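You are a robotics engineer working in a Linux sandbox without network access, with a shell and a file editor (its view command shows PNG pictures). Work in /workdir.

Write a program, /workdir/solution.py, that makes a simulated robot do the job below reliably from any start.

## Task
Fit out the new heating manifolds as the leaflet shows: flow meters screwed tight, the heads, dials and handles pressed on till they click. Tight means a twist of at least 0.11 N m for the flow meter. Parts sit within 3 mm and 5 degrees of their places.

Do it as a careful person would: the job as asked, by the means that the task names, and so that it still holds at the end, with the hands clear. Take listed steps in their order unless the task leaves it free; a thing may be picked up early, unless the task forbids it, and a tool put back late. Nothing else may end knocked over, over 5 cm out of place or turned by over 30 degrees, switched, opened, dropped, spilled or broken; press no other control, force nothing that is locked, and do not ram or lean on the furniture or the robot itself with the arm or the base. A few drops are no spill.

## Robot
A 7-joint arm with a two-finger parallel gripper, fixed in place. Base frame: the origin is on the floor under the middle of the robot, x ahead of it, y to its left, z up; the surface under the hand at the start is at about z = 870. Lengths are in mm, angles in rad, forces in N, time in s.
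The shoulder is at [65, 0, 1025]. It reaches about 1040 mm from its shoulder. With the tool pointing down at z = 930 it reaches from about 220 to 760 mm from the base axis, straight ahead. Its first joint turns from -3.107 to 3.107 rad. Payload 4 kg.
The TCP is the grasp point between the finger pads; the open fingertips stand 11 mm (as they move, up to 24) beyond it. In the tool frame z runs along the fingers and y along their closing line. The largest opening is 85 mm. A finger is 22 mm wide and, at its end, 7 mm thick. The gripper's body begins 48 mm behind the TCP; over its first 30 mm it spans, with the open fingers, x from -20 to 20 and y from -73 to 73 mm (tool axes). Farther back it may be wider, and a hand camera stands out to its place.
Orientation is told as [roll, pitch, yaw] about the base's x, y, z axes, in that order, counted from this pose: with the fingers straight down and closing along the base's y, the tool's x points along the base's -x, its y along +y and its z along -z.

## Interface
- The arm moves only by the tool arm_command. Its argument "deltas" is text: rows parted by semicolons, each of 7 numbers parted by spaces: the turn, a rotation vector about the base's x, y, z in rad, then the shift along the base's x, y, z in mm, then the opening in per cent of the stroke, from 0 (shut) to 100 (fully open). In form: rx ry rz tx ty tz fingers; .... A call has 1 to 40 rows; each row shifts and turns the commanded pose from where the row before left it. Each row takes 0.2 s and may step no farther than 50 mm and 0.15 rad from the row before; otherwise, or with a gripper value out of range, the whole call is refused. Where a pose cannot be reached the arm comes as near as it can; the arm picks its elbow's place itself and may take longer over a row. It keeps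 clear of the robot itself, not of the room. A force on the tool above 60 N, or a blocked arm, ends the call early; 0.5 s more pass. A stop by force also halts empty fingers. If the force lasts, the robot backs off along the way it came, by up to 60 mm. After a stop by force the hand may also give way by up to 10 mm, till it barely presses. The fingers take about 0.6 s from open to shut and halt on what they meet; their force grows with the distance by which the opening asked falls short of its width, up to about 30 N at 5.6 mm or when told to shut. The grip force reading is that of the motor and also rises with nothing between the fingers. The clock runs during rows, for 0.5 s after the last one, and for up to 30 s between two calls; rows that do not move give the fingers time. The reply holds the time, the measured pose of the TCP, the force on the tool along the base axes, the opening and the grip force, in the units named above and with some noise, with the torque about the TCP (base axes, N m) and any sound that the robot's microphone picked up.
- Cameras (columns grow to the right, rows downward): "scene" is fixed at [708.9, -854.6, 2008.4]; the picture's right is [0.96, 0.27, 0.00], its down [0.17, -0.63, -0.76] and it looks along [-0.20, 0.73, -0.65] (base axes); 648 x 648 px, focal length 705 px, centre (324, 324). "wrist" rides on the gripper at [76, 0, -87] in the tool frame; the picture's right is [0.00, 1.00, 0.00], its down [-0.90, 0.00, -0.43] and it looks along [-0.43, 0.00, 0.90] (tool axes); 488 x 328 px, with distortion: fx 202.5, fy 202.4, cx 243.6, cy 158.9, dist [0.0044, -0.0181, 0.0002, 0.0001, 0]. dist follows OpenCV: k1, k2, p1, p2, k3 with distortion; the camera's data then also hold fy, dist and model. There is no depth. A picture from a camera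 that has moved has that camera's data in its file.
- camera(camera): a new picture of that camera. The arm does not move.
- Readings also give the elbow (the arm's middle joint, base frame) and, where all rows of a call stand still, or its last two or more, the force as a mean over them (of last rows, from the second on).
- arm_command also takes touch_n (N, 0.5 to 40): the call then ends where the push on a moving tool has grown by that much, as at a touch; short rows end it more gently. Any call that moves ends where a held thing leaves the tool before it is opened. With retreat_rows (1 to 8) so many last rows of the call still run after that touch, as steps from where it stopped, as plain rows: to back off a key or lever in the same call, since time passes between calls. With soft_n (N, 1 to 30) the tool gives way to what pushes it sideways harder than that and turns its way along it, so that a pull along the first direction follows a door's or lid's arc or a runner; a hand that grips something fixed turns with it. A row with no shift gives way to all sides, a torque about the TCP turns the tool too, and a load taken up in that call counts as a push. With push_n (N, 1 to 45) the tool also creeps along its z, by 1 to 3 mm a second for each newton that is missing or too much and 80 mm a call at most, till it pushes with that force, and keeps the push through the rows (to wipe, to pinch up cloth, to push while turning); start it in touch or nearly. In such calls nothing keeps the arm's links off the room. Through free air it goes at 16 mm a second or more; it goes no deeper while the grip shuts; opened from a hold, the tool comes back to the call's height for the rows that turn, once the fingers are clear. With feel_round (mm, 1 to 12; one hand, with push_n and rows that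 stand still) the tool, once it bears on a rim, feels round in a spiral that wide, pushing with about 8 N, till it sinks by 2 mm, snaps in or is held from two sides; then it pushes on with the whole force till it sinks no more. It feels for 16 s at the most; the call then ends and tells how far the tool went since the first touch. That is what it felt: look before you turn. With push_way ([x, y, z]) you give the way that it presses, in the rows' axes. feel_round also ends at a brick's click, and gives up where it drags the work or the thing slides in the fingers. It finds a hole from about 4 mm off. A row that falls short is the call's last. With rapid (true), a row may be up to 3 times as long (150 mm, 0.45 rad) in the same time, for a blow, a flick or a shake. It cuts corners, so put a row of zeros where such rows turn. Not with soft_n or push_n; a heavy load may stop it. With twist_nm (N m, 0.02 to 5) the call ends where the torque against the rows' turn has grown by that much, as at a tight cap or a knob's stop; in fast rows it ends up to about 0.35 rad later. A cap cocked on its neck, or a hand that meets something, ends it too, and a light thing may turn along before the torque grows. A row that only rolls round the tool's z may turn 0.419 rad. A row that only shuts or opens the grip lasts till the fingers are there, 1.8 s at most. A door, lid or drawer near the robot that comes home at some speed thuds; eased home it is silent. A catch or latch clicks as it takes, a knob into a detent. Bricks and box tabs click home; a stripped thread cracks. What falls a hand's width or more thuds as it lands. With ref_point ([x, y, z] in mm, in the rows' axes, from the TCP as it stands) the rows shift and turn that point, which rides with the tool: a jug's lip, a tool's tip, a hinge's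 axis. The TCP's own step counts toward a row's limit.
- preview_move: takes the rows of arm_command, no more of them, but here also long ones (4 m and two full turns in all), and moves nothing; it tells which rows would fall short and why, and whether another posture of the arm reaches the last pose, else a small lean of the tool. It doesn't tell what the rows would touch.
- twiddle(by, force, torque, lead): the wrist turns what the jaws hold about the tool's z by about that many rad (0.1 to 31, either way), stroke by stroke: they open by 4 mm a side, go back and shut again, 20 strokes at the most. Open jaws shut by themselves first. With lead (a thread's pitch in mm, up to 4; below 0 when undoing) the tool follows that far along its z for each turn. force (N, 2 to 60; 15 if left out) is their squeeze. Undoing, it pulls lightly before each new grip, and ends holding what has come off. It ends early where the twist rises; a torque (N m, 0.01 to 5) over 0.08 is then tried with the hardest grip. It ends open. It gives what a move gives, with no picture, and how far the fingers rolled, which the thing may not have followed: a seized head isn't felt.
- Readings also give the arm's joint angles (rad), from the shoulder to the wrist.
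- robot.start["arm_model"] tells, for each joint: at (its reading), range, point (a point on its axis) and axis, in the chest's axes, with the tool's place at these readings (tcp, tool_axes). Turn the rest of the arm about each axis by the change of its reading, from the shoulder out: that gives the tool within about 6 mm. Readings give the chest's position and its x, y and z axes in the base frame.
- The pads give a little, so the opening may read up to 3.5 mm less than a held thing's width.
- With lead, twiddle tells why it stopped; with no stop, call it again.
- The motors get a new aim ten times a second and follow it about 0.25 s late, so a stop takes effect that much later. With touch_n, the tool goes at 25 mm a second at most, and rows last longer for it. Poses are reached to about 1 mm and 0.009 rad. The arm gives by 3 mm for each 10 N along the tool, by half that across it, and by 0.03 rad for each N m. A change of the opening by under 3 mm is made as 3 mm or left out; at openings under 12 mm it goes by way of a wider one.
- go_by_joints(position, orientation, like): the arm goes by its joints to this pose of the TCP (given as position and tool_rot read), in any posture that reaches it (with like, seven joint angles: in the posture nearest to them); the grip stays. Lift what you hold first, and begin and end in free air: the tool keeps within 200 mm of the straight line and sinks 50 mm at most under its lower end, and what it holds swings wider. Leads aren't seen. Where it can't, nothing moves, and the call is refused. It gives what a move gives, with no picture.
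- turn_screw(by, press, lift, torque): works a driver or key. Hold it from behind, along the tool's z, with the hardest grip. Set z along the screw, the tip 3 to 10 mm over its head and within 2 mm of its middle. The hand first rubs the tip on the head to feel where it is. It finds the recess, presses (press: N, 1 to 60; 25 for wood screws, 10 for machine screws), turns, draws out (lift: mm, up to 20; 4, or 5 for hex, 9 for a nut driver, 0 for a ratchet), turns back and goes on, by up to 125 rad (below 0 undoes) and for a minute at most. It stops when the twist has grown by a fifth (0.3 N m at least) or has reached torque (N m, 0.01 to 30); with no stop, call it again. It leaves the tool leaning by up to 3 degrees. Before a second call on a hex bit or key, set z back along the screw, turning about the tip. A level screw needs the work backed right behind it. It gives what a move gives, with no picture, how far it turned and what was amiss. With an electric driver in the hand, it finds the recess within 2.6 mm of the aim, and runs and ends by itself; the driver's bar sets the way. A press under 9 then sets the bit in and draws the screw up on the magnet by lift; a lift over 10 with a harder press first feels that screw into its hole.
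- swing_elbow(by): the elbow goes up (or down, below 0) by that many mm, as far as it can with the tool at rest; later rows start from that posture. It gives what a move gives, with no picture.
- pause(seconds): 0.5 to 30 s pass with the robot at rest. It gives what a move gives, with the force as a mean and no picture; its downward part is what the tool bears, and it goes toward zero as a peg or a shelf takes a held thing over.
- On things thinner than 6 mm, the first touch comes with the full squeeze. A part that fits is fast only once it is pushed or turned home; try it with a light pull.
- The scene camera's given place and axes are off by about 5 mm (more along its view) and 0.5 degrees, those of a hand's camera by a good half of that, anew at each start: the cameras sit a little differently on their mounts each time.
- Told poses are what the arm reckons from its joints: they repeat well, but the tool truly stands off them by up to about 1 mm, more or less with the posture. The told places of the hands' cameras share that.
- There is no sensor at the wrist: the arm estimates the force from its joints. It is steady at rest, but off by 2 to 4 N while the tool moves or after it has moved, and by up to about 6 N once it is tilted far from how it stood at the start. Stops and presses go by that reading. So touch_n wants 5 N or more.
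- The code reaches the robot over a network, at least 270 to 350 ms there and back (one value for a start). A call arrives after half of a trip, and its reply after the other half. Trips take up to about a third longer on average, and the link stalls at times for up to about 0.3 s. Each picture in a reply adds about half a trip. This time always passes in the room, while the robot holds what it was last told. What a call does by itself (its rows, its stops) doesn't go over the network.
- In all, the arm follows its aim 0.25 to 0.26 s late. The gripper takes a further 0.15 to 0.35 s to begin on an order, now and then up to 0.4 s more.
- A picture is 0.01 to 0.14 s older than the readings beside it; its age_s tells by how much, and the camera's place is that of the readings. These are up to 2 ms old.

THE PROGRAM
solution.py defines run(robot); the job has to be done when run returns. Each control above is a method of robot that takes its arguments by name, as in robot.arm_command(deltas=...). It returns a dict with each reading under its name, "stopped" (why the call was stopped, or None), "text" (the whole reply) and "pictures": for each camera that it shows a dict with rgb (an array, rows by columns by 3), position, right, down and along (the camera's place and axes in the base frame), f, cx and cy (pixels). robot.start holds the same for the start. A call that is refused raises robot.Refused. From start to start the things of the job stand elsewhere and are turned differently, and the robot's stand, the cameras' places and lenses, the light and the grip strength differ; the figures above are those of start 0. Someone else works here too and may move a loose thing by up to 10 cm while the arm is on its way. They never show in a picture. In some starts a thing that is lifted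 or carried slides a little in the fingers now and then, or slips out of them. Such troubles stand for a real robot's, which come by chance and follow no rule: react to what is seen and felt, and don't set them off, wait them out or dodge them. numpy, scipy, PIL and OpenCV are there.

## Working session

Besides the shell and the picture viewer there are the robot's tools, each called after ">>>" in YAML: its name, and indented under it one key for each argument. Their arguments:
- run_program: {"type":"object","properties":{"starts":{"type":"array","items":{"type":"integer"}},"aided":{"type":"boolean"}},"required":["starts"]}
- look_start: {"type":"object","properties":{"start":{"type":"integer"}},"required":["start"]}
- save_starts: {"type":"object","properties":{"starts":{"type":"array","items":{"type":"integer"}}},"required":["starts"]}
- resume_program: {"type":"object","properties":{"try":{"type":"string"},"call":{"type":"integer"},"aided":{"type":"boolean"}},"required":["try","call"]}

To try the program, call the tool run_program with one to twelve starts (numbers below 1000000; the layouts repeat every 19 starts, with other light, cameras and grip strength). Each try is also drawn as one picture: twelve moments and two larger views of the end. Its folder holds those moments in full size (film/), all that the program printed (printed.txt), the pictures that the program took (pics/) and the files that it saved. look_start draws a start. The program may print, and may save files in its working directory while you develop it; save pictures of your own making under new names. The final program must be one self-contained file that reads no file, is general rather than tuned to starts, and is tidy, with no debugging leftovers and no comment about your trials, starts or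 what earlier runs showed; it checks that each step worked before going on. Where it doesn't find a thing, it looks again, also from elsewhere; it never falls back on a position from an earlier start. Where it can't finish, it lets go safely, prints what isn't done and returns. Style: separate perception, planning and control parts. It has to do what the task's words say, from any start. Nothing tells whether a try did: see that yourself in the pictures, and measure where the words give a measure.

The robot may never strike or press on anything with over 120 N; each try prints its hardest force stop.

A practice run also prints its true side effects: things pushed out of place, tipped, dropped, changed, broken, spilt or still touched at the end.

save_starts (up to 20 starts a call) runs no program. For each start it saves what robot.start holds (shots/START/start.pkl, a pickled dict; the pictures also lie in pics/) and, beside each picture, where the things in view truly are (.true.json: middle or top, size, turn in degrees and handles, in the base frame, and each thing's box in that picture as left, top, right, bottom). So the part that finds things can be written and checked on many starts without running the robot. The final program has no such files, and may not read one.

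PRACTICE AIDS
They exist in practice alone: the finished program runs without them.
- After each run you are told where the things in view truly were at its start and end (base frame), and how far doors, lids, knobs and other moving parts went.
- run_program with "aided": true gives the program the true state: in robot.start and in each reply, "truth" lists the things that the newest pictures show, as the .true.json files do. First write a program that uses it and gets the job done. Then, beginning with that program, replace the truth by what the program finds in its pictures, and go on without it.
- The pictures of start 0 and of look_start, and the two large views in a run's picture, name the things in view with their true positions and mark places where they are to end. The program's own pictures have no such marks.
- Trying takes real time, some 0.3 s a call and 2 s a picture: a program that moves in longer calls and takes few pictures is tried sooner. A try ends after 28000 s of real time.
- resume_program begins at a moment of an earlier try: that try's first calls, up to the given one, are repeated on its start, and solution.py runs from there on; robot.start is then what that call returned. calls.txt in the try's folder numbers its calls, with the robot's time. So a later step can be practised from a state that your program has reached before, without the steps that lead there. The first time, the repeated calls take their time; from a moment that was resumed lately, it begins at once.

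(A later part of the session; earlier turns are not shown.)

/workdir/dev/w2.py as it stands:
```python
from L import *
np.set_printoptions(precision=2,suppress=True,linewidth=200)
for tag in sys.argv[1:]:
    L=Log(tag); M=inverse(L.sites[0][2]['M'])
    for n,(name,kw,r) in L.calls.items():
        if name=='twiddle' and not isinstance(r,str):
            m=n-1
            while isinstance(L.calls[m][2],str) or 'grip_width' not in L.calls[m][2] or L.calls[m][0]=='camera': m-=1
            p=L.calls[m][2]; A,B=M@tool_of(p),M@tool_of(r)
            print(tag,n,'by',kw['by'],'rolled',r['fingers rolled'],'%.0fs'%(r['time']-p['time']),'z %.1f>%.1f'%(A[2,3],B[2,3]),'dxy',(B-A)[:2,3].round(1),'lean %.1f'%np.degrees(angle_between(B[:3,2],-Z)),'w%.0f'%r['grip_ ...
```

```bash
cd /workdir/dev; export OMP_NUM_THREADS=1; for s in 19 27 28 32 34 35 36 37; do echo == $s; cut -c1-170 ../runs/020_start$s/trace.txt | grep "TROUBLE\|MOVED\|ROUND\|SEARCH\|PUT\|REPLAN\|False\|NONE\|SHOVE\|THUMB\|CRASH\|END\|missing \['"; done; python w2.py 20_19 20_27 | cut -c1-150
```

```text
== 19
87 218s   TROUBLE in advance Slip the part slipped out of the fingers at [93, -19, 142] ['carry', 'approach']
91 227s   ROUND flow meter  meter[134,166,14] t98 m0.92; meter[143,47,14] t98 m0.89; meter[-62,-520,14] t98 m0.87; meter[172,-46,14] t98 m0.95
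162 389s plan insert[44,-81,80] t0 m0.66 TRUE[0.6,-2.9,-1.1] t0 NONE 0.6s
162 389s   TROUBLE in advance Trouble the valve insert is hard to get at; others go first at [-14, -81, 144] []
168 401s   TROUBLE in advance Trouble the valve insert is not where it was at [130, 164, 134] []
173 410s plan insert[44,-81,80] t0 m0.66 TRUE[0.6,-2.9,-1.1] t0 NONE 0.6s
173 410s   SHOVE None 6.0s
173 410s   TROUBLE in advance Trouble no grip on the valve insert at [14, -91, 160] []
177 424s plan insert[44,-81,80] t0 m0.66 TRUE[0.6,-2.9,-1.1] t0 NONE 0.6s
177 424s   SHOVE None 5.7s
177 424s   TROUBLE in advance Trouble no grip on the valve insert at [33, -102, 163] []
181 437s plan insert[44,-81,80] t0 m0.66 TRUE[0.6,-2.9,-1.1] t0 NONE 0.6s
181 437s   SHOVE None 5.7s
181 437s   TROUBLE in advance Trouble no grip on the valve insert at [-9, -103, 145] []
289 672s   TROUBLE in advance Slip the part slipped out of the fingers at [14, -360, 190] ['carry', 'approach']
297 688s   ROUND valve head  head[207,-153,19] t90 m0.79; head[150,-448,19] t90 m0.82; head[-112,-338,19] t90 m0.66
303 717s   TROUBLE in advance Trouble the valve head is not where it was at [146, -442, 79] ['take', 'reach_for']
456 1042s   TROUBLE in advance Trouble the valve head is not where it was at [-84, -336, 68] ['take', 'reach_for']
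461 1052s   ROUND valve head  head[-111,-338,19] t90 m0.88
468 1065s   TROUBLE in advance Trouble the valve head is not where it was at [-84, -336, 69] ['take', 'reach_for']
473 1075s   ROUND valve head  head[-112,-338,19] t90 m0.87
480 1088s   TROUBLE in advance Trouble the valve head is not where it was at [-83, -336, 68] ['take', 'reach_for']
485 1099s   ROUND valve head  head[-112,-338,19] t90 m0.88
492 1111s   TROUBLE in advance Trouble the valve head is not where it was at [-84, -337, 69] ['take', 'reach_for']
497 1122s   ROUND valve head  head[-111,-338,19] t90 m0.89
504 1133s   TROUBLE in advance Trouble the valve head is not where it was at [-85, -336, 68] ['take', 'reach_for']
509 1144s   ROUND valve head  head[-112,-338,19] t90 m0.88
516 1157s   TROUBLE in advance Trouble the valve head is not where it was at [-84, -336, 69] ['take', 'reach_for']
521 1168s   ROUND valve head  head[-112,-338,19] t90 m0.88
528 1181s   TROUBLE in advance Trouble the valve head is not where it was at [-84, -336, 68] ['take', 'reach_for']
533 1191s   ROUND valve head  head[-111,-338,19] t90 m0.88
540 1204s   TROUBLE in advance Trouble the valve head is not where it was at [-85, -336, 68] ['take', 'reach_for']
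545 1214s   ROUND valve head  head[-112,-338,19] t90 m0.89
552 1228s   TROUBLE in advance Trouble the valve head is not where it was at [-84, -336, 69] ['take', 'reach_for']
557 1238s   ROUND valve head  head[-112,-338,19] t90 m0.88
564 1251s   TROUBLE in advance Trouble the valve head is not where it was at [-84, -337, 69] ['take', 'reach_for']
569 1262s   ROUND valve head  head[-112,-338,19] t90 m0.88
576 1275s   TROUBLE in advance Trouble the valve head is not where it was at [-85, -337, 70] ['take', 'reach_for']
581 1286s   ROUND valve head  head[-112,-338,19] t90 m0.89
588 1298s   TROUBLE in advance Trouble the valve head is not where it was at [-85, -336, 69] ['take', 'reach_for']
593 1309s   ROUND valve head  head[-112,-338,19] t90 m0.87
600 1322s   TROUBLE in advance Trouble the valve head is not where it was at [-85, -337, 70] ['take', 'reach_for']
605 1333s   ROUND valve head  head[-112,-338,19] t90 m0.88
612 1347s   TROUBLE in advance Trouble the valve head is not where it was at [-84, -337, 69] ['take', 'reach_for']
617 1358s   ROUND valve head  head[-112,-338,19] t90 m0.88
624 1371s   TROUBLE in advance Trouble the valve head is not where it was at [-84, -337, 69] ['take', 'reach_for']
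629 1382s   ROUND valve head  head[-112,-338,19] t90 m0.88
636 1395s   TROUBLE in advance Trouble the valve head is not where it was at [-84, -336, 69] ['take', 'reach_for']
641 1406s   ROUND valve head  head[-112,-338,19] t90 m0.89
648 1418s   TROUBLE in advance Trouble the valve head is not where it was at [-84, -337, 70] ['take', 'reach_for']
653 1429s   ROUND valve head  head[-112,-338,19] t90 m0.88
660 1442s   TROUBLE in advance Trouble the valve head is not where it was at [-84, -336, 68] ['take', 'reach_for']
665 1452s   ROUND valve head  head[-112,-338,19] t90 m0.89
684 1490s   TROUBLE in advance Trouble no way through the air at [-61, 162, 275] ['carry', 'approach']
684 1490s   PUT ASIDE
684 1490s   REPLAN hole [-75, 167, 13]
1222 3038s END cpu 194 []
== 27
103 233s   TROUBLE in advance Slip the part slipped out of the fingers at [124, 12, 52] ['take', 'creep']
108 242s   ROUND flow meter  meter[63,366,14] t98 m0.88; meter[120,328,14] t99 m0.90; meter[99,-67,14] t101 m0.79; meter[115,-11,14] t99 m0.90
327 698s   TROUBLE in advance Slip the part slipped out of the fingers at [115, -441, 194] ['carry', 'approach']
331 705s   ROUND valve head  head[18,-477,20] t90 m0.77; head[23,-569,20] t90 m0.79; head[121,-528,29] t178 m0.71
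906 2314s END cpu 70 []
== 28
125 272s   TROUBLE in advance Trouble the red dial is not where it was at [43, -291, 134] []
130 283s   TROUBLE in advance Trouble the red dial is not where it was at [-88, 80, 127] []
182 387s   TROUBLE in advance Trouble the valve insert is not where it was at [181, -51, 86] ['take', 'reach_for']
220 474s   TROUBLE in advance Trouble the valve insert is not where it was at [198, 204, 83] ['take', 'reach_for']
803 2010s END cpu 61 []
== 32
122 272s   TROUBLE in advance Trouble the red dial is not where it was at [1, -319, 141] []
715 1841s   TROUBLE in advance Slip the part slipped out of the fingers at [25, -425, 135] ['carry', 'approach']
722 1853s   ROUND red handle  red handle[109,-522,8] t90 m0.95
806 2020s END cpu 54 []
== 34
204 454s   TROUBLE in advance Slip the part slipped out of the fingers at [-60, -380, 84] ['take', 'creep']
209 462s   ROUND valve head  head[196,-157,20] t90 m0.94; head[3,-471,20] t90 m0.90; head[-29,-595,20] t90 m0.86; head[-61,-374,25] t0 m0.91
766 1960s   TROUBLE in advance Slip the part slipped out of the fingers at [170, -286, 127] ['carry', 'approach']
771 1968s   ROUND red handle  red handle[186,-326,8] t90 m0.89
790 2014s   TROUBLE in advance Slip the part slipped out of the fingers at [-75, -509, 56] ['carry', 'approach']
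796 2025s   ROUND red handle  red handle[-59,-497,16] t0 m0.90
835 2104s END cpu 58 []
== 35
48 111s setup 9s [-132.2 -100.2] clutter [[-99, 571]] 667 missing ['flow meter', 'blue dial'] 15 head[173,-539,20] t90 m0.44; red handle[-104,231,14] t177 m0.49
427 915s   TROUBLE in advance Trouble the valve head is not where it was at [-119, -250, 142] []
711 1847s SEARCH blue dial 
746 1918s SEARCH blue dial blue dial[-122,58,20] t90 m0.78
935 2309s END cpu 72 []
== 36
699 1869s   THUMB
847 2183s END cpu 60 []
== 37
830 2088s END cpu 58 []
20_19 734 by 5 rolled 4.992 31s z 114.8>113.8 dxy [ 0.4 -0. ] lean 0.6 w39 Fz 1>1 q3 -0.1>-0.3 q7 -1.6>-0.3 
20_19 736 by 5 rolled 4.992 22s z 110.8>110.6 dxy [ 1.1 -0.2] lean 0.2 w39 Fz 1>1 q3 -0.2>-0.2 q7 -0.3>-2.2 
20_19 738 by 5 rolled 4.992 30s z 110.6>110.5 dxy [ 1.1 -0.4] lean 0.3 w39 Fz 2>1 q3 -0.2>-0.3 q7 -2.2>-0.9 
20_19 740 by 5 rolled 3.77 28s z 110.6>110.5 dxy [ 1.3 -0.4] lean 0.3 w39 Fz 2>2 q3 -0.3>-0.3 q7 -0.9>-0.7 the twist at the wrist rose to the torque a
20_19 785 by 5 rolled 4.992 30s z 115.5>114.4 dxy [ 0.1 -0.4] lean 0.5 w39 Fz 2>1 q3 0.0>-0.1 q7 -1.4>-0.2 
20_19 787 by 5 rolled 4.992 22s z 111.0>110.0 dxy [1.1 0.2] lean 0.3 w39 Fz 1>1 q3 -0.1>-0.1 q7 -0.1>-2.0 
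20_19 789 by 5 rolled 4.992 30s z 111.1>110.0 dxy [-0.4  0.4] lean 0.2 w39 Fz 1>-0 q3 -0.1>-0.2 q7 -2.0>-0.7 
20_19 791 by 5 rolled 3.456 28s z 111.3>109.8 dxy [ 1.  -0.7] lean 0.3 w40 Fz 2>-0 q3 -0.2>-0.3 q7 -0.7>-0.5 the twist at the wrist rose to the torque
20_19 857 by 5 rolled 4.992 30s z 116.7>115.7 dxy [-0.6 -0.3] lean 1.0 w40 Fz 2>2 q3 0.1>-0.1 q7 -1.2>0.0 
20_19 859 by 5 rolled 4.992 22s z 111.2>110.2 dxy [-0.1 -0.5] lean 0.2 w40 Fz -0>-0 q3 -0.1>-0.0 q7 0.0>-1.8 
20_19 861 by 5 rolled 4.992 31s z 111.3>110.9 dxy [1.4 0.3] lean 0.7 w40 Fz 0>1 q3 -0.0>-0.1 q7 -1.8>-0.5 
20_19 863 by 5 rolled 3.543 29s z 110.3>110.1 dxy [0.5 0.1] lean 0.5 w39 Fz -0>-1 q3 -0.1>-0.2 q7 -0.5>-0.4 the twist at the wrist rose to the torque 
20_19 938 by 5 rolled 4.992 22s z 114.8>113.8 dxy [ 0.4 -0.7] lean 0.6 w39 Fz 0>1 q3 -0.0>0.0 q7 2.0>0.2 
20_19 940 by 5 rolled 4.992 22s z 111.2>110.0 dxy [ 1.2 -0.1] lean 0.3 w40 Fz 1>0 q3 0.0>0.2 q7 0.2>-1.7 
20_19 942 by 5 rolled 4.992 31s z 111.2>110.9 dxy [ 0.8 -0.6] lean 0.2 w40 Fz 0>-1 q3 0.2>-0.0 q7 -1.7>-0.4 
20_19 944 by 5 rolled 3.613 28s z 110.8>110.4 dxy [ 1.  -0.6] lean 0.5 w40 Fz 2>1 q3 -0.0>-0.1 q7 -0.4>-0.1 the twist at the wrist rose to the torque 
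20_27 529 by 5 rolled 4.992 12s z 115.6>114.2 dxy [-0.1  0.1] lean 0.0 w39 Fz 1>2 q3 -0.0>1.1 q7 1.5>-3.1 
20_27 531 by 5 rolled 4.992 31s z 111.1>110.3 dxy [-0.1  0. ] lean 0.3 w39 Fz 2>-0 q3 1.2>1.0 q7 -3.0>-1.8 
20_27 533 by 5 rolled 4.992 33s z 110.2>109.4 dxy [ 0.6 -0.3] lean 0.6 w39 Fz -0>-1 q3 1.0>0.8 q7 -1.8>-0.6 
20_27 535 by 5 rolled 3.665 29s z 110.4>109.3 dxy [0.5 0.1] lean 0.2 w40 Fz -0>1 q3 0.8>0.8 q7 -0.6>-0.3 the twist at the wrist rose to the torque ask
20_27 586 by 5 rolled 4.992 30s z 114.9>114.2 dxy [-0.3 -1. ] lean 1.0 w39 Fz 2>1 q3 0.0>-0.1 q7 -1.5>-0.2 
20_27 588 by 5 rolled 4.992 23s z 110.4>109.4 dxy [-0.9  0.2] lean 0.5 w39 Fz 1>2 q3 -0.1>0.9 q7 -0.2>-1.7 
20_27 590 by 5 rolled 4.992 23s z 110.7>109.8 dxy [ 0.1 -0.5] lean 0.2 w39 Fz 1>1 q3 0.9>1.6 q7 -1.7>-3.1 
20_27 592 by 5 rolled 3.665 38s z 110.9>109.6 dxy [-0.1 -0.4] lean 0.7 w39 Fz 0>-0 q3 1.6>0.6 q7 -3.0>-0.2 the twist at the wrist rose to the torque a
20_27 662 by 5 rolled 4.992 31s z 114.6>114.0 dxy [0.  0.5] lean 0.7 w39 Fz 1>-0 q3 0.0>-0.1 q7 -1.3>-0.1 
20_27 664 by 5 rolled 4.992 22s z 111.1>109.5 dxy [-1.1  0. ] lean 0.3 w40 Fz 1>0 q3 -0.1>0.3 q7 -0.1>-1.8 
20_27 666 by 5 rolled 4.992 30s z 111.8>111.6 dxy [ 0.4 -0. ] lean 0.7 w40 Fz -1>1 q3 0.3>0.1 q7 -1.8>-0.6 
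20_27 668 by 5 rolled 3.508 29s z 110.6>110.1 dxy [0.  0.1] lean 0.2 w40 Fz 1>0 q3 0.1>0.9 q7 -0.6>-1.1 the twist at the wrist rose to the torque aske
20_27 712 by 5 rolled 4.992 23s z 114.0>113.1 dxy [-0.9  0.6] lean 0.2 w39 Fz 1>0 q3 0.0>1.2 q7 -1.2>-2.6 
20_27 714 by 5 rolled 4.992 31s z 110.8>109.7 dxy [-0.6 -0.4] lean 0.4 w39 Fz 1>0 q3 1.2>0.8 q7 -2.6>-1.5 
20_27 716 by 5 rolled 4.992 22s z 110.9>109.5 dxy [ 0.2 -0.1] lean 0.3 w39 Fz -0>0 q3 0.8>1.3 q7 -1.5>-3.0 
20_27 718 by 5 rolled 3.508 37s z 110.5>111.1 dxy [-0.3 -0.2] lean 0.2 w39 Fz -1>1 q3 1.4>0.8 q7 -3.0>-1.0 the twist at the wrist rose to the torque a
```

```bash
cd /workdir; wc -l dev/src/*.py; ls; ls tries 2>/dev/null | tail -20
```

```text
   293 dev/src/a_geometry.py
   275 dev/src/b_models.py
   177 dev/src/c_view.py
   276 dev/src/d_site.py
   365 dev/src/e_parts.py
   220 dev/src/g_motion.py
   419 dev/src/h_grasp.py
   168 dev/src/j_arm.py
   495 dev/src/k_skills.py
  2688 total
dev
pics
runs
shots
solution.py
start0
```

```bash
cd /workdir/dev; cat src/k_skills.py
```

```text
# =============================================================================
# Control: looking round, taking, setting down and fastening
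# =============================================================================

class Lookout:
    """Moves the hand's camera about and keeps the site up to date."""

    # Target in the manifolds' frame, distance, the camera's side, and the picture's upward way.
    MANIFOLD_VIEWS = [((0, -170, 60), 190, Z, -Y), ((0, -110, 60), 200, Z + 0.6 * X, Y),
                      ((0, 20, 50), 190, Z, X), ((0, 210, 20), 210, Z + 0.5 * X, -Y),
                      ((0, 230, 20), 220, Z, Y)]
    SEAT_VIEWS = [((0, y, 90), 190, Z + 0.7 * side * X, -side * X)
                  for y, side in ((30, -1), (-150, -1), (-150, 1), (30, 1))]

    def __init__(self, pilot, site):
        self.pilot, self.arm, self.site = pilot, pilot.arm, site
        self.sweeps = 0

    def views_of(self, frame_pose, outlooks):
        axes = frame_pose[:3, :3]
        views = [self.pilot.view(apply(frame_pose, target), distance, axes @ side, axes @ upward)
                 for target, distance, side, upward in outlooks]
        return [view for view in views if view]

    def find_manifolds(self):
        """Finds the manifolds from afar and makes sure of them from above. Returns that picture."""
        site, shoulder = self.site, self.pilot.kinematics.shoulder
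        for _ in range(2):
            for _, guess in spot_manifold([self.arm.look_from_afar()]):
                if guess[:3, 0] @ (guess[:3, 3] - shoulder) > 0:
                    site.place(guess)
                    views = self.views_of(guess, [((0, -100, 40), 300, Z, X)])
                    if views and self.settle(views, manifold_landmarks(), guess, 60)[0] > 7:
                        return views
        raise Trouble('the manifolds were not found')

    @staticmethod
    def settle(views, landmarks, guess, span):
        yaws = yaw_of(guess) + np.arange(-8, 9) * 0.025
        return search_layers(views, landmarks, guess[:2, 3], span, yaws, 2)[0]

    def measure_fixtures(self):
        """Finds the manifolds and the block, and how the camera sits. Returns the pictures."""
        site, views = self.site, self.find_manifolds()
        site.place(self.settle(views, manifold_landmarks(), site.manifold, 60)[1])
        for aside in (0, 25, -25):
            views += self.views_of(site.manifold @ pose((aside, aside, 0)), self.MANIFOLD_VIEWS)
            manifold = self.settle(views, manifold_landmarks(), site.manifold, 20)[1]
            block = self.settle(views, block_landmarks(), manifold @ pose((0, 165, 0)), 110)[1]
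            places, correction, counts = calibrate(views, [manifold, block], [MANIFOLD_RINGS, BLOCK_RINGS])
            if min(counts) >= 8:
                site.place(places[0])
                site.block, self.arm.correction = places[1], correction
                return views
        raise Trouble('the manifolds and the block could not be measured')

    def set_up(self):
        """Measures the manifolds, the block and the bench, and finds the parts."""
        site, views = self.site, self.measure_fixtures()
        for view in views:
            view.layers.clear()
        views += self.sweep()
        site.bench = find_bench(views, site.manifold)
        site.knobs, site.clutter = find_knobs(views, site.bench), find_clutter(views, site)
        review(views, site)
        site.bare = find_bare(views, site)

    def sweep(self):
        """Pictures along the bench, in turn over its front and its back; anew from other places."""
        self.sweeps += 1
        ends = 550 + 50 * (self.sweeps // 2 % 3)
        return self.views_of(self.site.bench, [
            (((40, 280)[(i + self.sweeps) % 2], y, 0), 280, Z, Y * np.sign(y))
            for i, y in enumerate(np.linspace(ends, -ends, 10))])

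    def search(self, kind):
        """Looks for a missing part into the nooks of the manifolds, and then all along the bench."""
        aside = Z + 0.25 * heading(2.4 * self.sweeps)
        nooks = [((0, y, 30), 210, aside, X) for y in (-240, -140, -40, 70)]
        review(self.views_of(self.site.manifold, nooks), self.site)
        if kind in self.site.missing():
            review(self.sweep(), self.site)

    def look_round(self, point, kind):
        """Looks for a part that has gone astray near a point, from one side after another."""
        spot, views = point * (1, 1, 0) + Z * (self.site.floor(point) + 20), []
        for distance, lean in ((220, 0 * X), (260, 0.4 * Y), (260, -0.4 * Y), (300, -0.3 * X)):
            view = self.pilot.view(spot, distance, Z + self.site.manifold[:3, :3] @ lean)
            if view:
                views.append(view)
                review(views, self.site)
            if kind not in self.site.missing():
                return

    def inspect(self, part):
        """Looks closely at a part, from two sides if it is not as it seemed. Returns the pictures."""
        known, side, views = replace(part), Z, []
        for _ in range(2):
            view = self.pilot.view(known.middle, 165, side, blockers=self.site.scenery([part]))
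            if view is None:
                break
            views.append(view)
            review(views, self.site, part)
            if part in self.site.parts and part.near(known) and not part.setbacks:
                break
            side = Z + 0.6 * unit(np.cross(Z, view.eye - known.middle + X))
        return views

    def check_seats(self, seats, views):
        """Gives up the seats on which the pictures show no part."""
        for seat in seats:
            covered = any(other.base is seat and other.part for other in self.site.seats)
            if seat.part and not covered and not seated(seat, views, self.site):
                self.site.vacate(seat)

    def check_all_seats(self):
        self.check_seats(self.site.seats, self.views_of(self.site.manifold, self.SEAT_VIEWS))


class Hand:
    """Takes parts, sets them down and fastens them."""

    TOUCH = 7.0
    TIGHT = 0.25        # N m
    PITCH = 1.5

    def __init__(self, pilot, planner, site):
        self.pilot, self.arm, self.planner, self.site = pilot, pilot.arm, planner, site
        self.part = self.grip = None

    def hold(self, part, grip):
        """Notes what is in the fingers, and how."""
        self.part, self.grip = part, grip
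        self.arm.holding = part is not None
        self.pilot.cargo = part and grip.cargo(part.kind)

    @property
    def attitude(self):
        """The pose of the held part."""
        return self.arm.tool @ inverse(self.grip.tool)

    def reach_for(self, part, pick, views):
        """Brings the open fingers round a part. Returns the pose aimed at, and the one to back off to."""
        arm, planned = self.arm, part.pose
        self.pilot.approach(pick.posture, pick.path, pick.opening)
        view = arm.look()
        seen = track(part, views + [view], self.site)
        if seen is None:
            review([view], self.site)
            raise Trouble(f'the {part.kind.name} is not where it was')
        part.pose = seen
        near, tool = self.planner.adjusted(part, pick, seen @ inverse(planned))
        if tool is None:
            raise Trouble('the way in is not clear')
        arm.glide(near)
        if self.creep(tool, 5, self.TOUCH + 1) > 4:
            part.shunned.append(tool)
            arm.glide(near, step=10)
            raise Trouble('the fingers met something')
        if arm.stopped:
            arm.shift(unit((near - tool)[:3, 3]) * 1.5)
        return seen @ inverse(planned) @ pick.path[2], near

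    def take(self, part, pick, views):
        """Picks a part up."""
        arm = self.arm
        aim, near = self.reach_for(part, pick, views)
        arm.set_opening(0)
        gripped = arm.tool
        if abs(arm.opening - pick.grip.width) < 4:
            offset = apply(inverse(aim), gripped[:3, 3]) * (1, 0, 1)
            self.site.parts.remove(part)
            self.hold(part, replace(pick.grip, tool=pick.grip.tool @ pose(offset)))
            if self.creep(shifted(gripped, pick.way_out * self.planner.STANDOFF), 5, 18) < 12:
                part.history.append(part.pose)
                return
            self.creep(gripped, 5, 18)
            self.site.parts.append(part)
            self.hold(None, None)
        part.shunned.append(aim)
        arm.set_opening(pick.opening)
        arm.glide(near, step=10)
        raise Trouble(f'the {part.kind.name} could not be lifted')

    def shove(self, part, shove):
        """Pushes a part along with the shut fingertips."""
        arm, way = self.arm, unit(shove.shift)
        self.pilot.approach(shove.posture, shove.path, 0)
        if self.creep(shove.path[2], 4, self.TOUCH) < 3:
            left = self.creep(shifted(arm.tool, shove.shift + self.planner.RUN_UP * way), 4, 10)
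            part.pose = shifted(part.pose, way * max(norm(shove.shift) - left, 0))
            arm.shift(-3 * way)
        arm.shift((shove.path[1] - shove.path[2])[:3, 3], step=10)

    def creep(self, tool, step, touch):
        """Goes toward a pose until something pushes back. Returns how much of the way is left."""
        self.arm.glide(tool, step=step, touch_n=touch)
        return norm((tool - self.arm.tool)[:3, 3])

    def check_hold(self):
        """Looks how the part sits in the fingers now. An insert does not stand out against its port."""
        arm, kind = self.arm, self.part.kind
        if abs(arm.opening - self.grip.width) > 4.5:
            raise Trouble(f'the {kind.name} has twisted in the fingers')
        expected = self.attitude
        seen = expected if kind is INSERT else fit_in_hand(kind, expected, arm.look(), self.site)
        if seen is not expected:
            self.hold(self.part, replace(self.grip, tool=inverse(seen) @ arm.tool))

    def carry(self, landing, seat):
        """Brings the held part close by where it is to go, which may change on the way."""
        for _ in range(3):
            self.pilot.approach(landing.posture, landing.path)
            before = self.grip
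            self.check_hold()
            if self.planner.still_lands(self.part, self.grip, before, landing):
                return landing
            landing = self.replan(seat)
        raise Trouble(f'the {self.part.kind.name} keeps shifting in the fingers')

    def replan(self, seat):
        rests = self.planner.rests(self.part, seat, self.attitude)
        landing = self.planner.landing(self.part, self.grip, rests, 60.0)
        if landing is None:
            raise Trouble(f'no place for the {self.part.kind.name}')
        return landing

    def lower(self, tool):
        """Lowers the tool gently to a pose, or a little beyond. Returns how far short it touched."""
        self.arm.glide(shifted(tool, Z * max(self.short_of(tool), 25)))
        for _ in range(3):
            before = self.short_of(tool)
            self.creep(shifted(tool, -Z * 4), 2.5, self.TOUCH)
            if self.short_of(tool) < 17 or before - self.short_of(tool) < 2:
                break
        return self.short_of(tool)

    def ease_off(self):
        """Takes the load off the tool after a push."""
        self.arm.shift(Z * 0.35 * max(self.arm.force[2], 0))

    def short_of(self, tool):
        return self.arm.tool[2, 3] - tool[2, 3]

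    def feel_in(self, force, reach=4):
        self.arm.hold(5, push_n=force, push_way=[0, 0, -1], feel_round=reach)

    def let_go(self, place):
        """Opens the fingers and draws them off the part, which is left in this pose."""
        arm, part, width = self.arm, self.part, max(self.grip.width, self.arm.opening)
        part.pose = place
        self.site.parts.append(part)
        self.hold(None, None)
        if arm.asked == 0:
            arm.set_opening(width + self.planner.RELEASE)
        arm.shift(self.planner.way_off(part, arm.tool, arm.asked), step=10)

    def set_down(self, landing):
        """Leaves the held part on the bench or in the block."""
        tool = landing.pose @ self.grip.tool
        if self.lower(tool) > 6 and landing.manner == 'hole':
            self.feel_in(10, 6)
        self.let_go(shifted(landing.pose, Z * self.short_of(tool)) if self.short_of(tool) > 6 else landing.pose)

    def put_aside(self):
        """Gets rid of the held part in a safe way, however it sits in the fingers."""
        try:
            landing = self.replan(None)
            self.pilot.approach(landing.posture, landing.path)
            self.set_down(landing)
        except Slip:
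            raise
        except Trouble:
            if self.part:
                drop = self.arm.tool[2, 3] - BENCH_LEVEL
                self.creep(shifted(self.arm.tool, -Z * drop), 5, self.TOUCH)
                self.let_go(self.attitude)

    def fit(self, landing):
        """Puts the held part on its seat, lets it go and leaves it fast."""
        part = self.part
        start = {INSERT: self.enter, METER: self.screw_in}.get(part.kind, self.press_on)
        for reach in (4, 8):
            tool = landing.pose @ self.grip.tool
            self.arm.sounds = ''
            if start(tool, reach):
                self.let_go(landing.pose)
                if start == self.press_on and not self.arm.clicked:
                    self.press_home(part)
                return
            self.ease_off()
            self.creep(shifted(self.arm.tool, Z * (35 - self.short_of(tool))), 2.5, 20)
            before = self.grip
            self.check_hold()
            if not self.planner.still_lands(part, self.grip, before, landing):
                break
        raise Miss(f'the {part.kind.name} did not go on')

    def enter(self, tool, reach, force=10):
        """Lowers the part on to its seat, feeling for the way in if need be. Tells if it got in."""
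        kind = self.part.kind
        halfway, touch = (kind.proud + kind.rim) / 2, self.lower(tool)
        if touch > halfway:
            self.feel_in(force, reach)
        return self.short_of(tool) <= max(halfway, touch - 0.7 * (kind.rim - kind.proud))

    def press(self, force):
        self.arm.hold(8, push_n=force, push_way=[0, 0, -1])
        self.ease_off()

    def press_on(self, tool, reach):
        """Presses the part on as hard as the grip bears. Tells if it has at least got in."""
        entered = self.enter(tool, reach, 20)
        if not self.arm.clicked:
            self.press(26)
        return entered or self.arm.clicked

    def press_home(self, part):
        """Presses harder, with the shut fingertips, on a part that has not clicked yet."""
        arm = self.arm
        top = apply(part.pose, Z * (part.kind.hull[:, 2].max() + fingertip(0)))
        tool = pose(top, frame(-Z, arm.tool[:3, 0]))
        arm.glide(shifted(tool, Z * 30))
        arm.set_opening(0)
        self.lower(tool)
        self.press(40)
        arm.shift(Z * 30)
        arm.set_opening(50)
        if not arm.clicked:
            raise Miss(f'the {part.kind.name} did not click')

    def screw_in(self, tool, reach):
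        """Screws the meter in till it is tight. One that jams at the start is undone again."""
        arm, seat = self.arm, tool @ inverse(self.grip.tool)
        if not self.enter(tool, reach):
            return False
        arm.holding = False
        if self.twist(seat, 1, self.TIGHT) > 14 and 'twist' in arm.stopped:
            return True
        self.twist(seat, -1, 2 * self.TIGHT)
        if 'come off' not in arm.stopped:
            self.let_go(seat)
            raise Miss('the flow meter went neither in nor out')
        arm.set_opening(0)
        perch = pose(apply(seat, Z * METER.proud), self.attitude[:3, :3])
        self.hold(self.part, replace(self.grip, tool=inverse(perch) @ arm.tool))
        return False

    def twist(self, seat, way, torque):
        """Turns the meter on a seat in or out till it stops or comes off. Returns the angle turned.

        The fingers creep up the collar, so they are set back on it after every few strokes.
        """
        arm, turned = self.arm, 0.0
        collar = apply(seat, Z * (METER.tips + 1 + fingertip(self.grip.width)))
        for _ in range(6):
            arm.send('twiddle', by=5 * way, force=20, torque=torque, lead=way * self.PITCH)
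            turned += abs(arm.reading['fingers rolled'])
            arm.asked = arm.opening
            if 'twist' in arm.stopped or 'come off' in arm.stopped:
                break
            if arm.opening < self.grip.width + 8:
                arm.set_opening(self.grip.width + 12)
            self.creep(pose(collar, frame(-Z, arm.tool[:3, 0])), 3, 10)
        return turned


# =============================================================================
# The job
# =============================================================================

class Job:
    """Takes the steps of the leaflet in their order, and deals with what goes wrong."""

    TRIES = 18      # picks for one seat
    AWKWARD = 20    # the cost of a pick from which on a part had better be pushed into the open

    def __init__(self, robot):
        self.arm, self.site = Arm(robot), Site()
        kinematics = Kinematics(robot.start)
        router = Router(kinematics, self.site)
        self.planner = Planner(kinematics, self.site, router)
        self.pilot = Pilot(self.arm, router)
        self.lookout = Lookout(self.pilot, self.site)
        self.hand = Hand(self.pilot, self.planner, self.site)

    def advance(self, part, seat):
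        """Takes a part one step nearer to its seat or, with none, to a handier place."""
        views = self.lookout.inspect(part)
        if part not in self.site.parts:
            raise Trouble(f'the {part.kind.name} is not where it was')
        pick = self.planner.pick(part, seat)
        if pick is None or (pick.cost > self.AWKWARD and part.setbacks < 3):
            if not part.setbacks:
                raise Trouble(f'the {part.kind.name} is hard to get at; others go first')
            shove = self.planner.shove(part, pick.cost - 2 if pick else np.inf)
            if shove:
                part.setbacks += 1
                self.hand.shove(part, shove)
                return
        if pick is None:
            raise Trouble(f'no grip on the {part.kind.name}')
        self.hand.take(part, pick, views)
        landing = self.hand.carry(pick.landing, seat)
        if landing.manner == 'fit':
            self.hand.fit(landing)
            self.site.fill(seat, part)
            self.lookout.check_seats([seat], [self.arm.look()])
        else:
            self.hand.set_down(landing)

    def attempt(self, part, seat):
        try:
            self.advance(part, seat)
        except Trouble:
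            part.setbacks += 1
            self.recover(part)

    def recover(self, part):
        """Frees the hand after a step went wrong, and finds out where the part has got to."""
        if self.arm.holding:
            with suppress(Trouble):
                self.hand.put_aside()
        spot = self.arm.tool[:3, 3] if self.hand.part else part.middle
        self.hand.hold(None, None)
        with suppress(Trouble):
            self.pilot.rise()
            if part.kind in self.site.missing():
                self.arm.set_opening(STROKE)
                self.arm.send('pause', seconds=2)
                self.lookout.look_round(spot, part.kind)

    def hemmed_in(self, part):
        """Whether a part will be hard to get at once the manifolds are partly fitted."""
        distance = PLATE.moved(self.site.manifold).distance(part.middle * (1, 1, 0) + Z * BENCH_LEVEL)
        return part.kind is not INSERT and distance < (45 if part.tilt > 0.3 else 5)

    def make_room(self):
        for _ in range(self.TRIES):
            parts = [part for part in self.site.loose if self.hemmed_in(part) and part.setbacks < 6]
            if parts:
                self.attempt(min(parts, key=lambda part: part.setbacks), None)

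    def fill(self, seat):
        searches = 0
        for _ in range(self.TRIES):
            parts = [part for part in self.site.loose if part.kind is seat.kind]
            if not seat.vacant or (not parts and searches == 3):
                return
            if parts:
                part = min(parts, key=lambda part: part.setbacks / 2 + 2 * (part.tilt > 0.3) - part.merit)
                self.attempt(part, seat)
            else:
                searches += 1
                self.lookout.search(seat.kind)

    def work(self):
        self.lookout.set_up()
        self.make_room()
        for _ in range(2):
            for seat in self.site.seats:
                self.fill(seat)
            self.lookout.check_all_seats()
            if not self.undone():
                return

    def undone(self):
        seats = self.site.seats or seats_on(np.eye(4))
        return [seat.kind.name for seat in seats if seat.part is None]

    def stand_back(self):
        """Leaves the hand empty, open and well clear of the work."""
        if self.arm.holding:
            with suppress(Trouble):
                self.hand.put_aside()
        self.hand.hold(None, None)
        if self.site.bench is not None:
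            with suppress(Trouble):
                self.pilot.rise()
                self.arm.shift(Z * 40, touch_n=15)
                self.arm.set_opening(STROKE)


def run(robot):
    job = Job(robot)
    try:
        job.work()
    except Trouble as trouble:
        print(f'Stopped: {trouble}.')
    finally:
        job.stand_back()
        undone = job.undone()
        print('Not fitted: ' + ', '.join(undone) + '.' if undone else 'All parts are fitted.')
```

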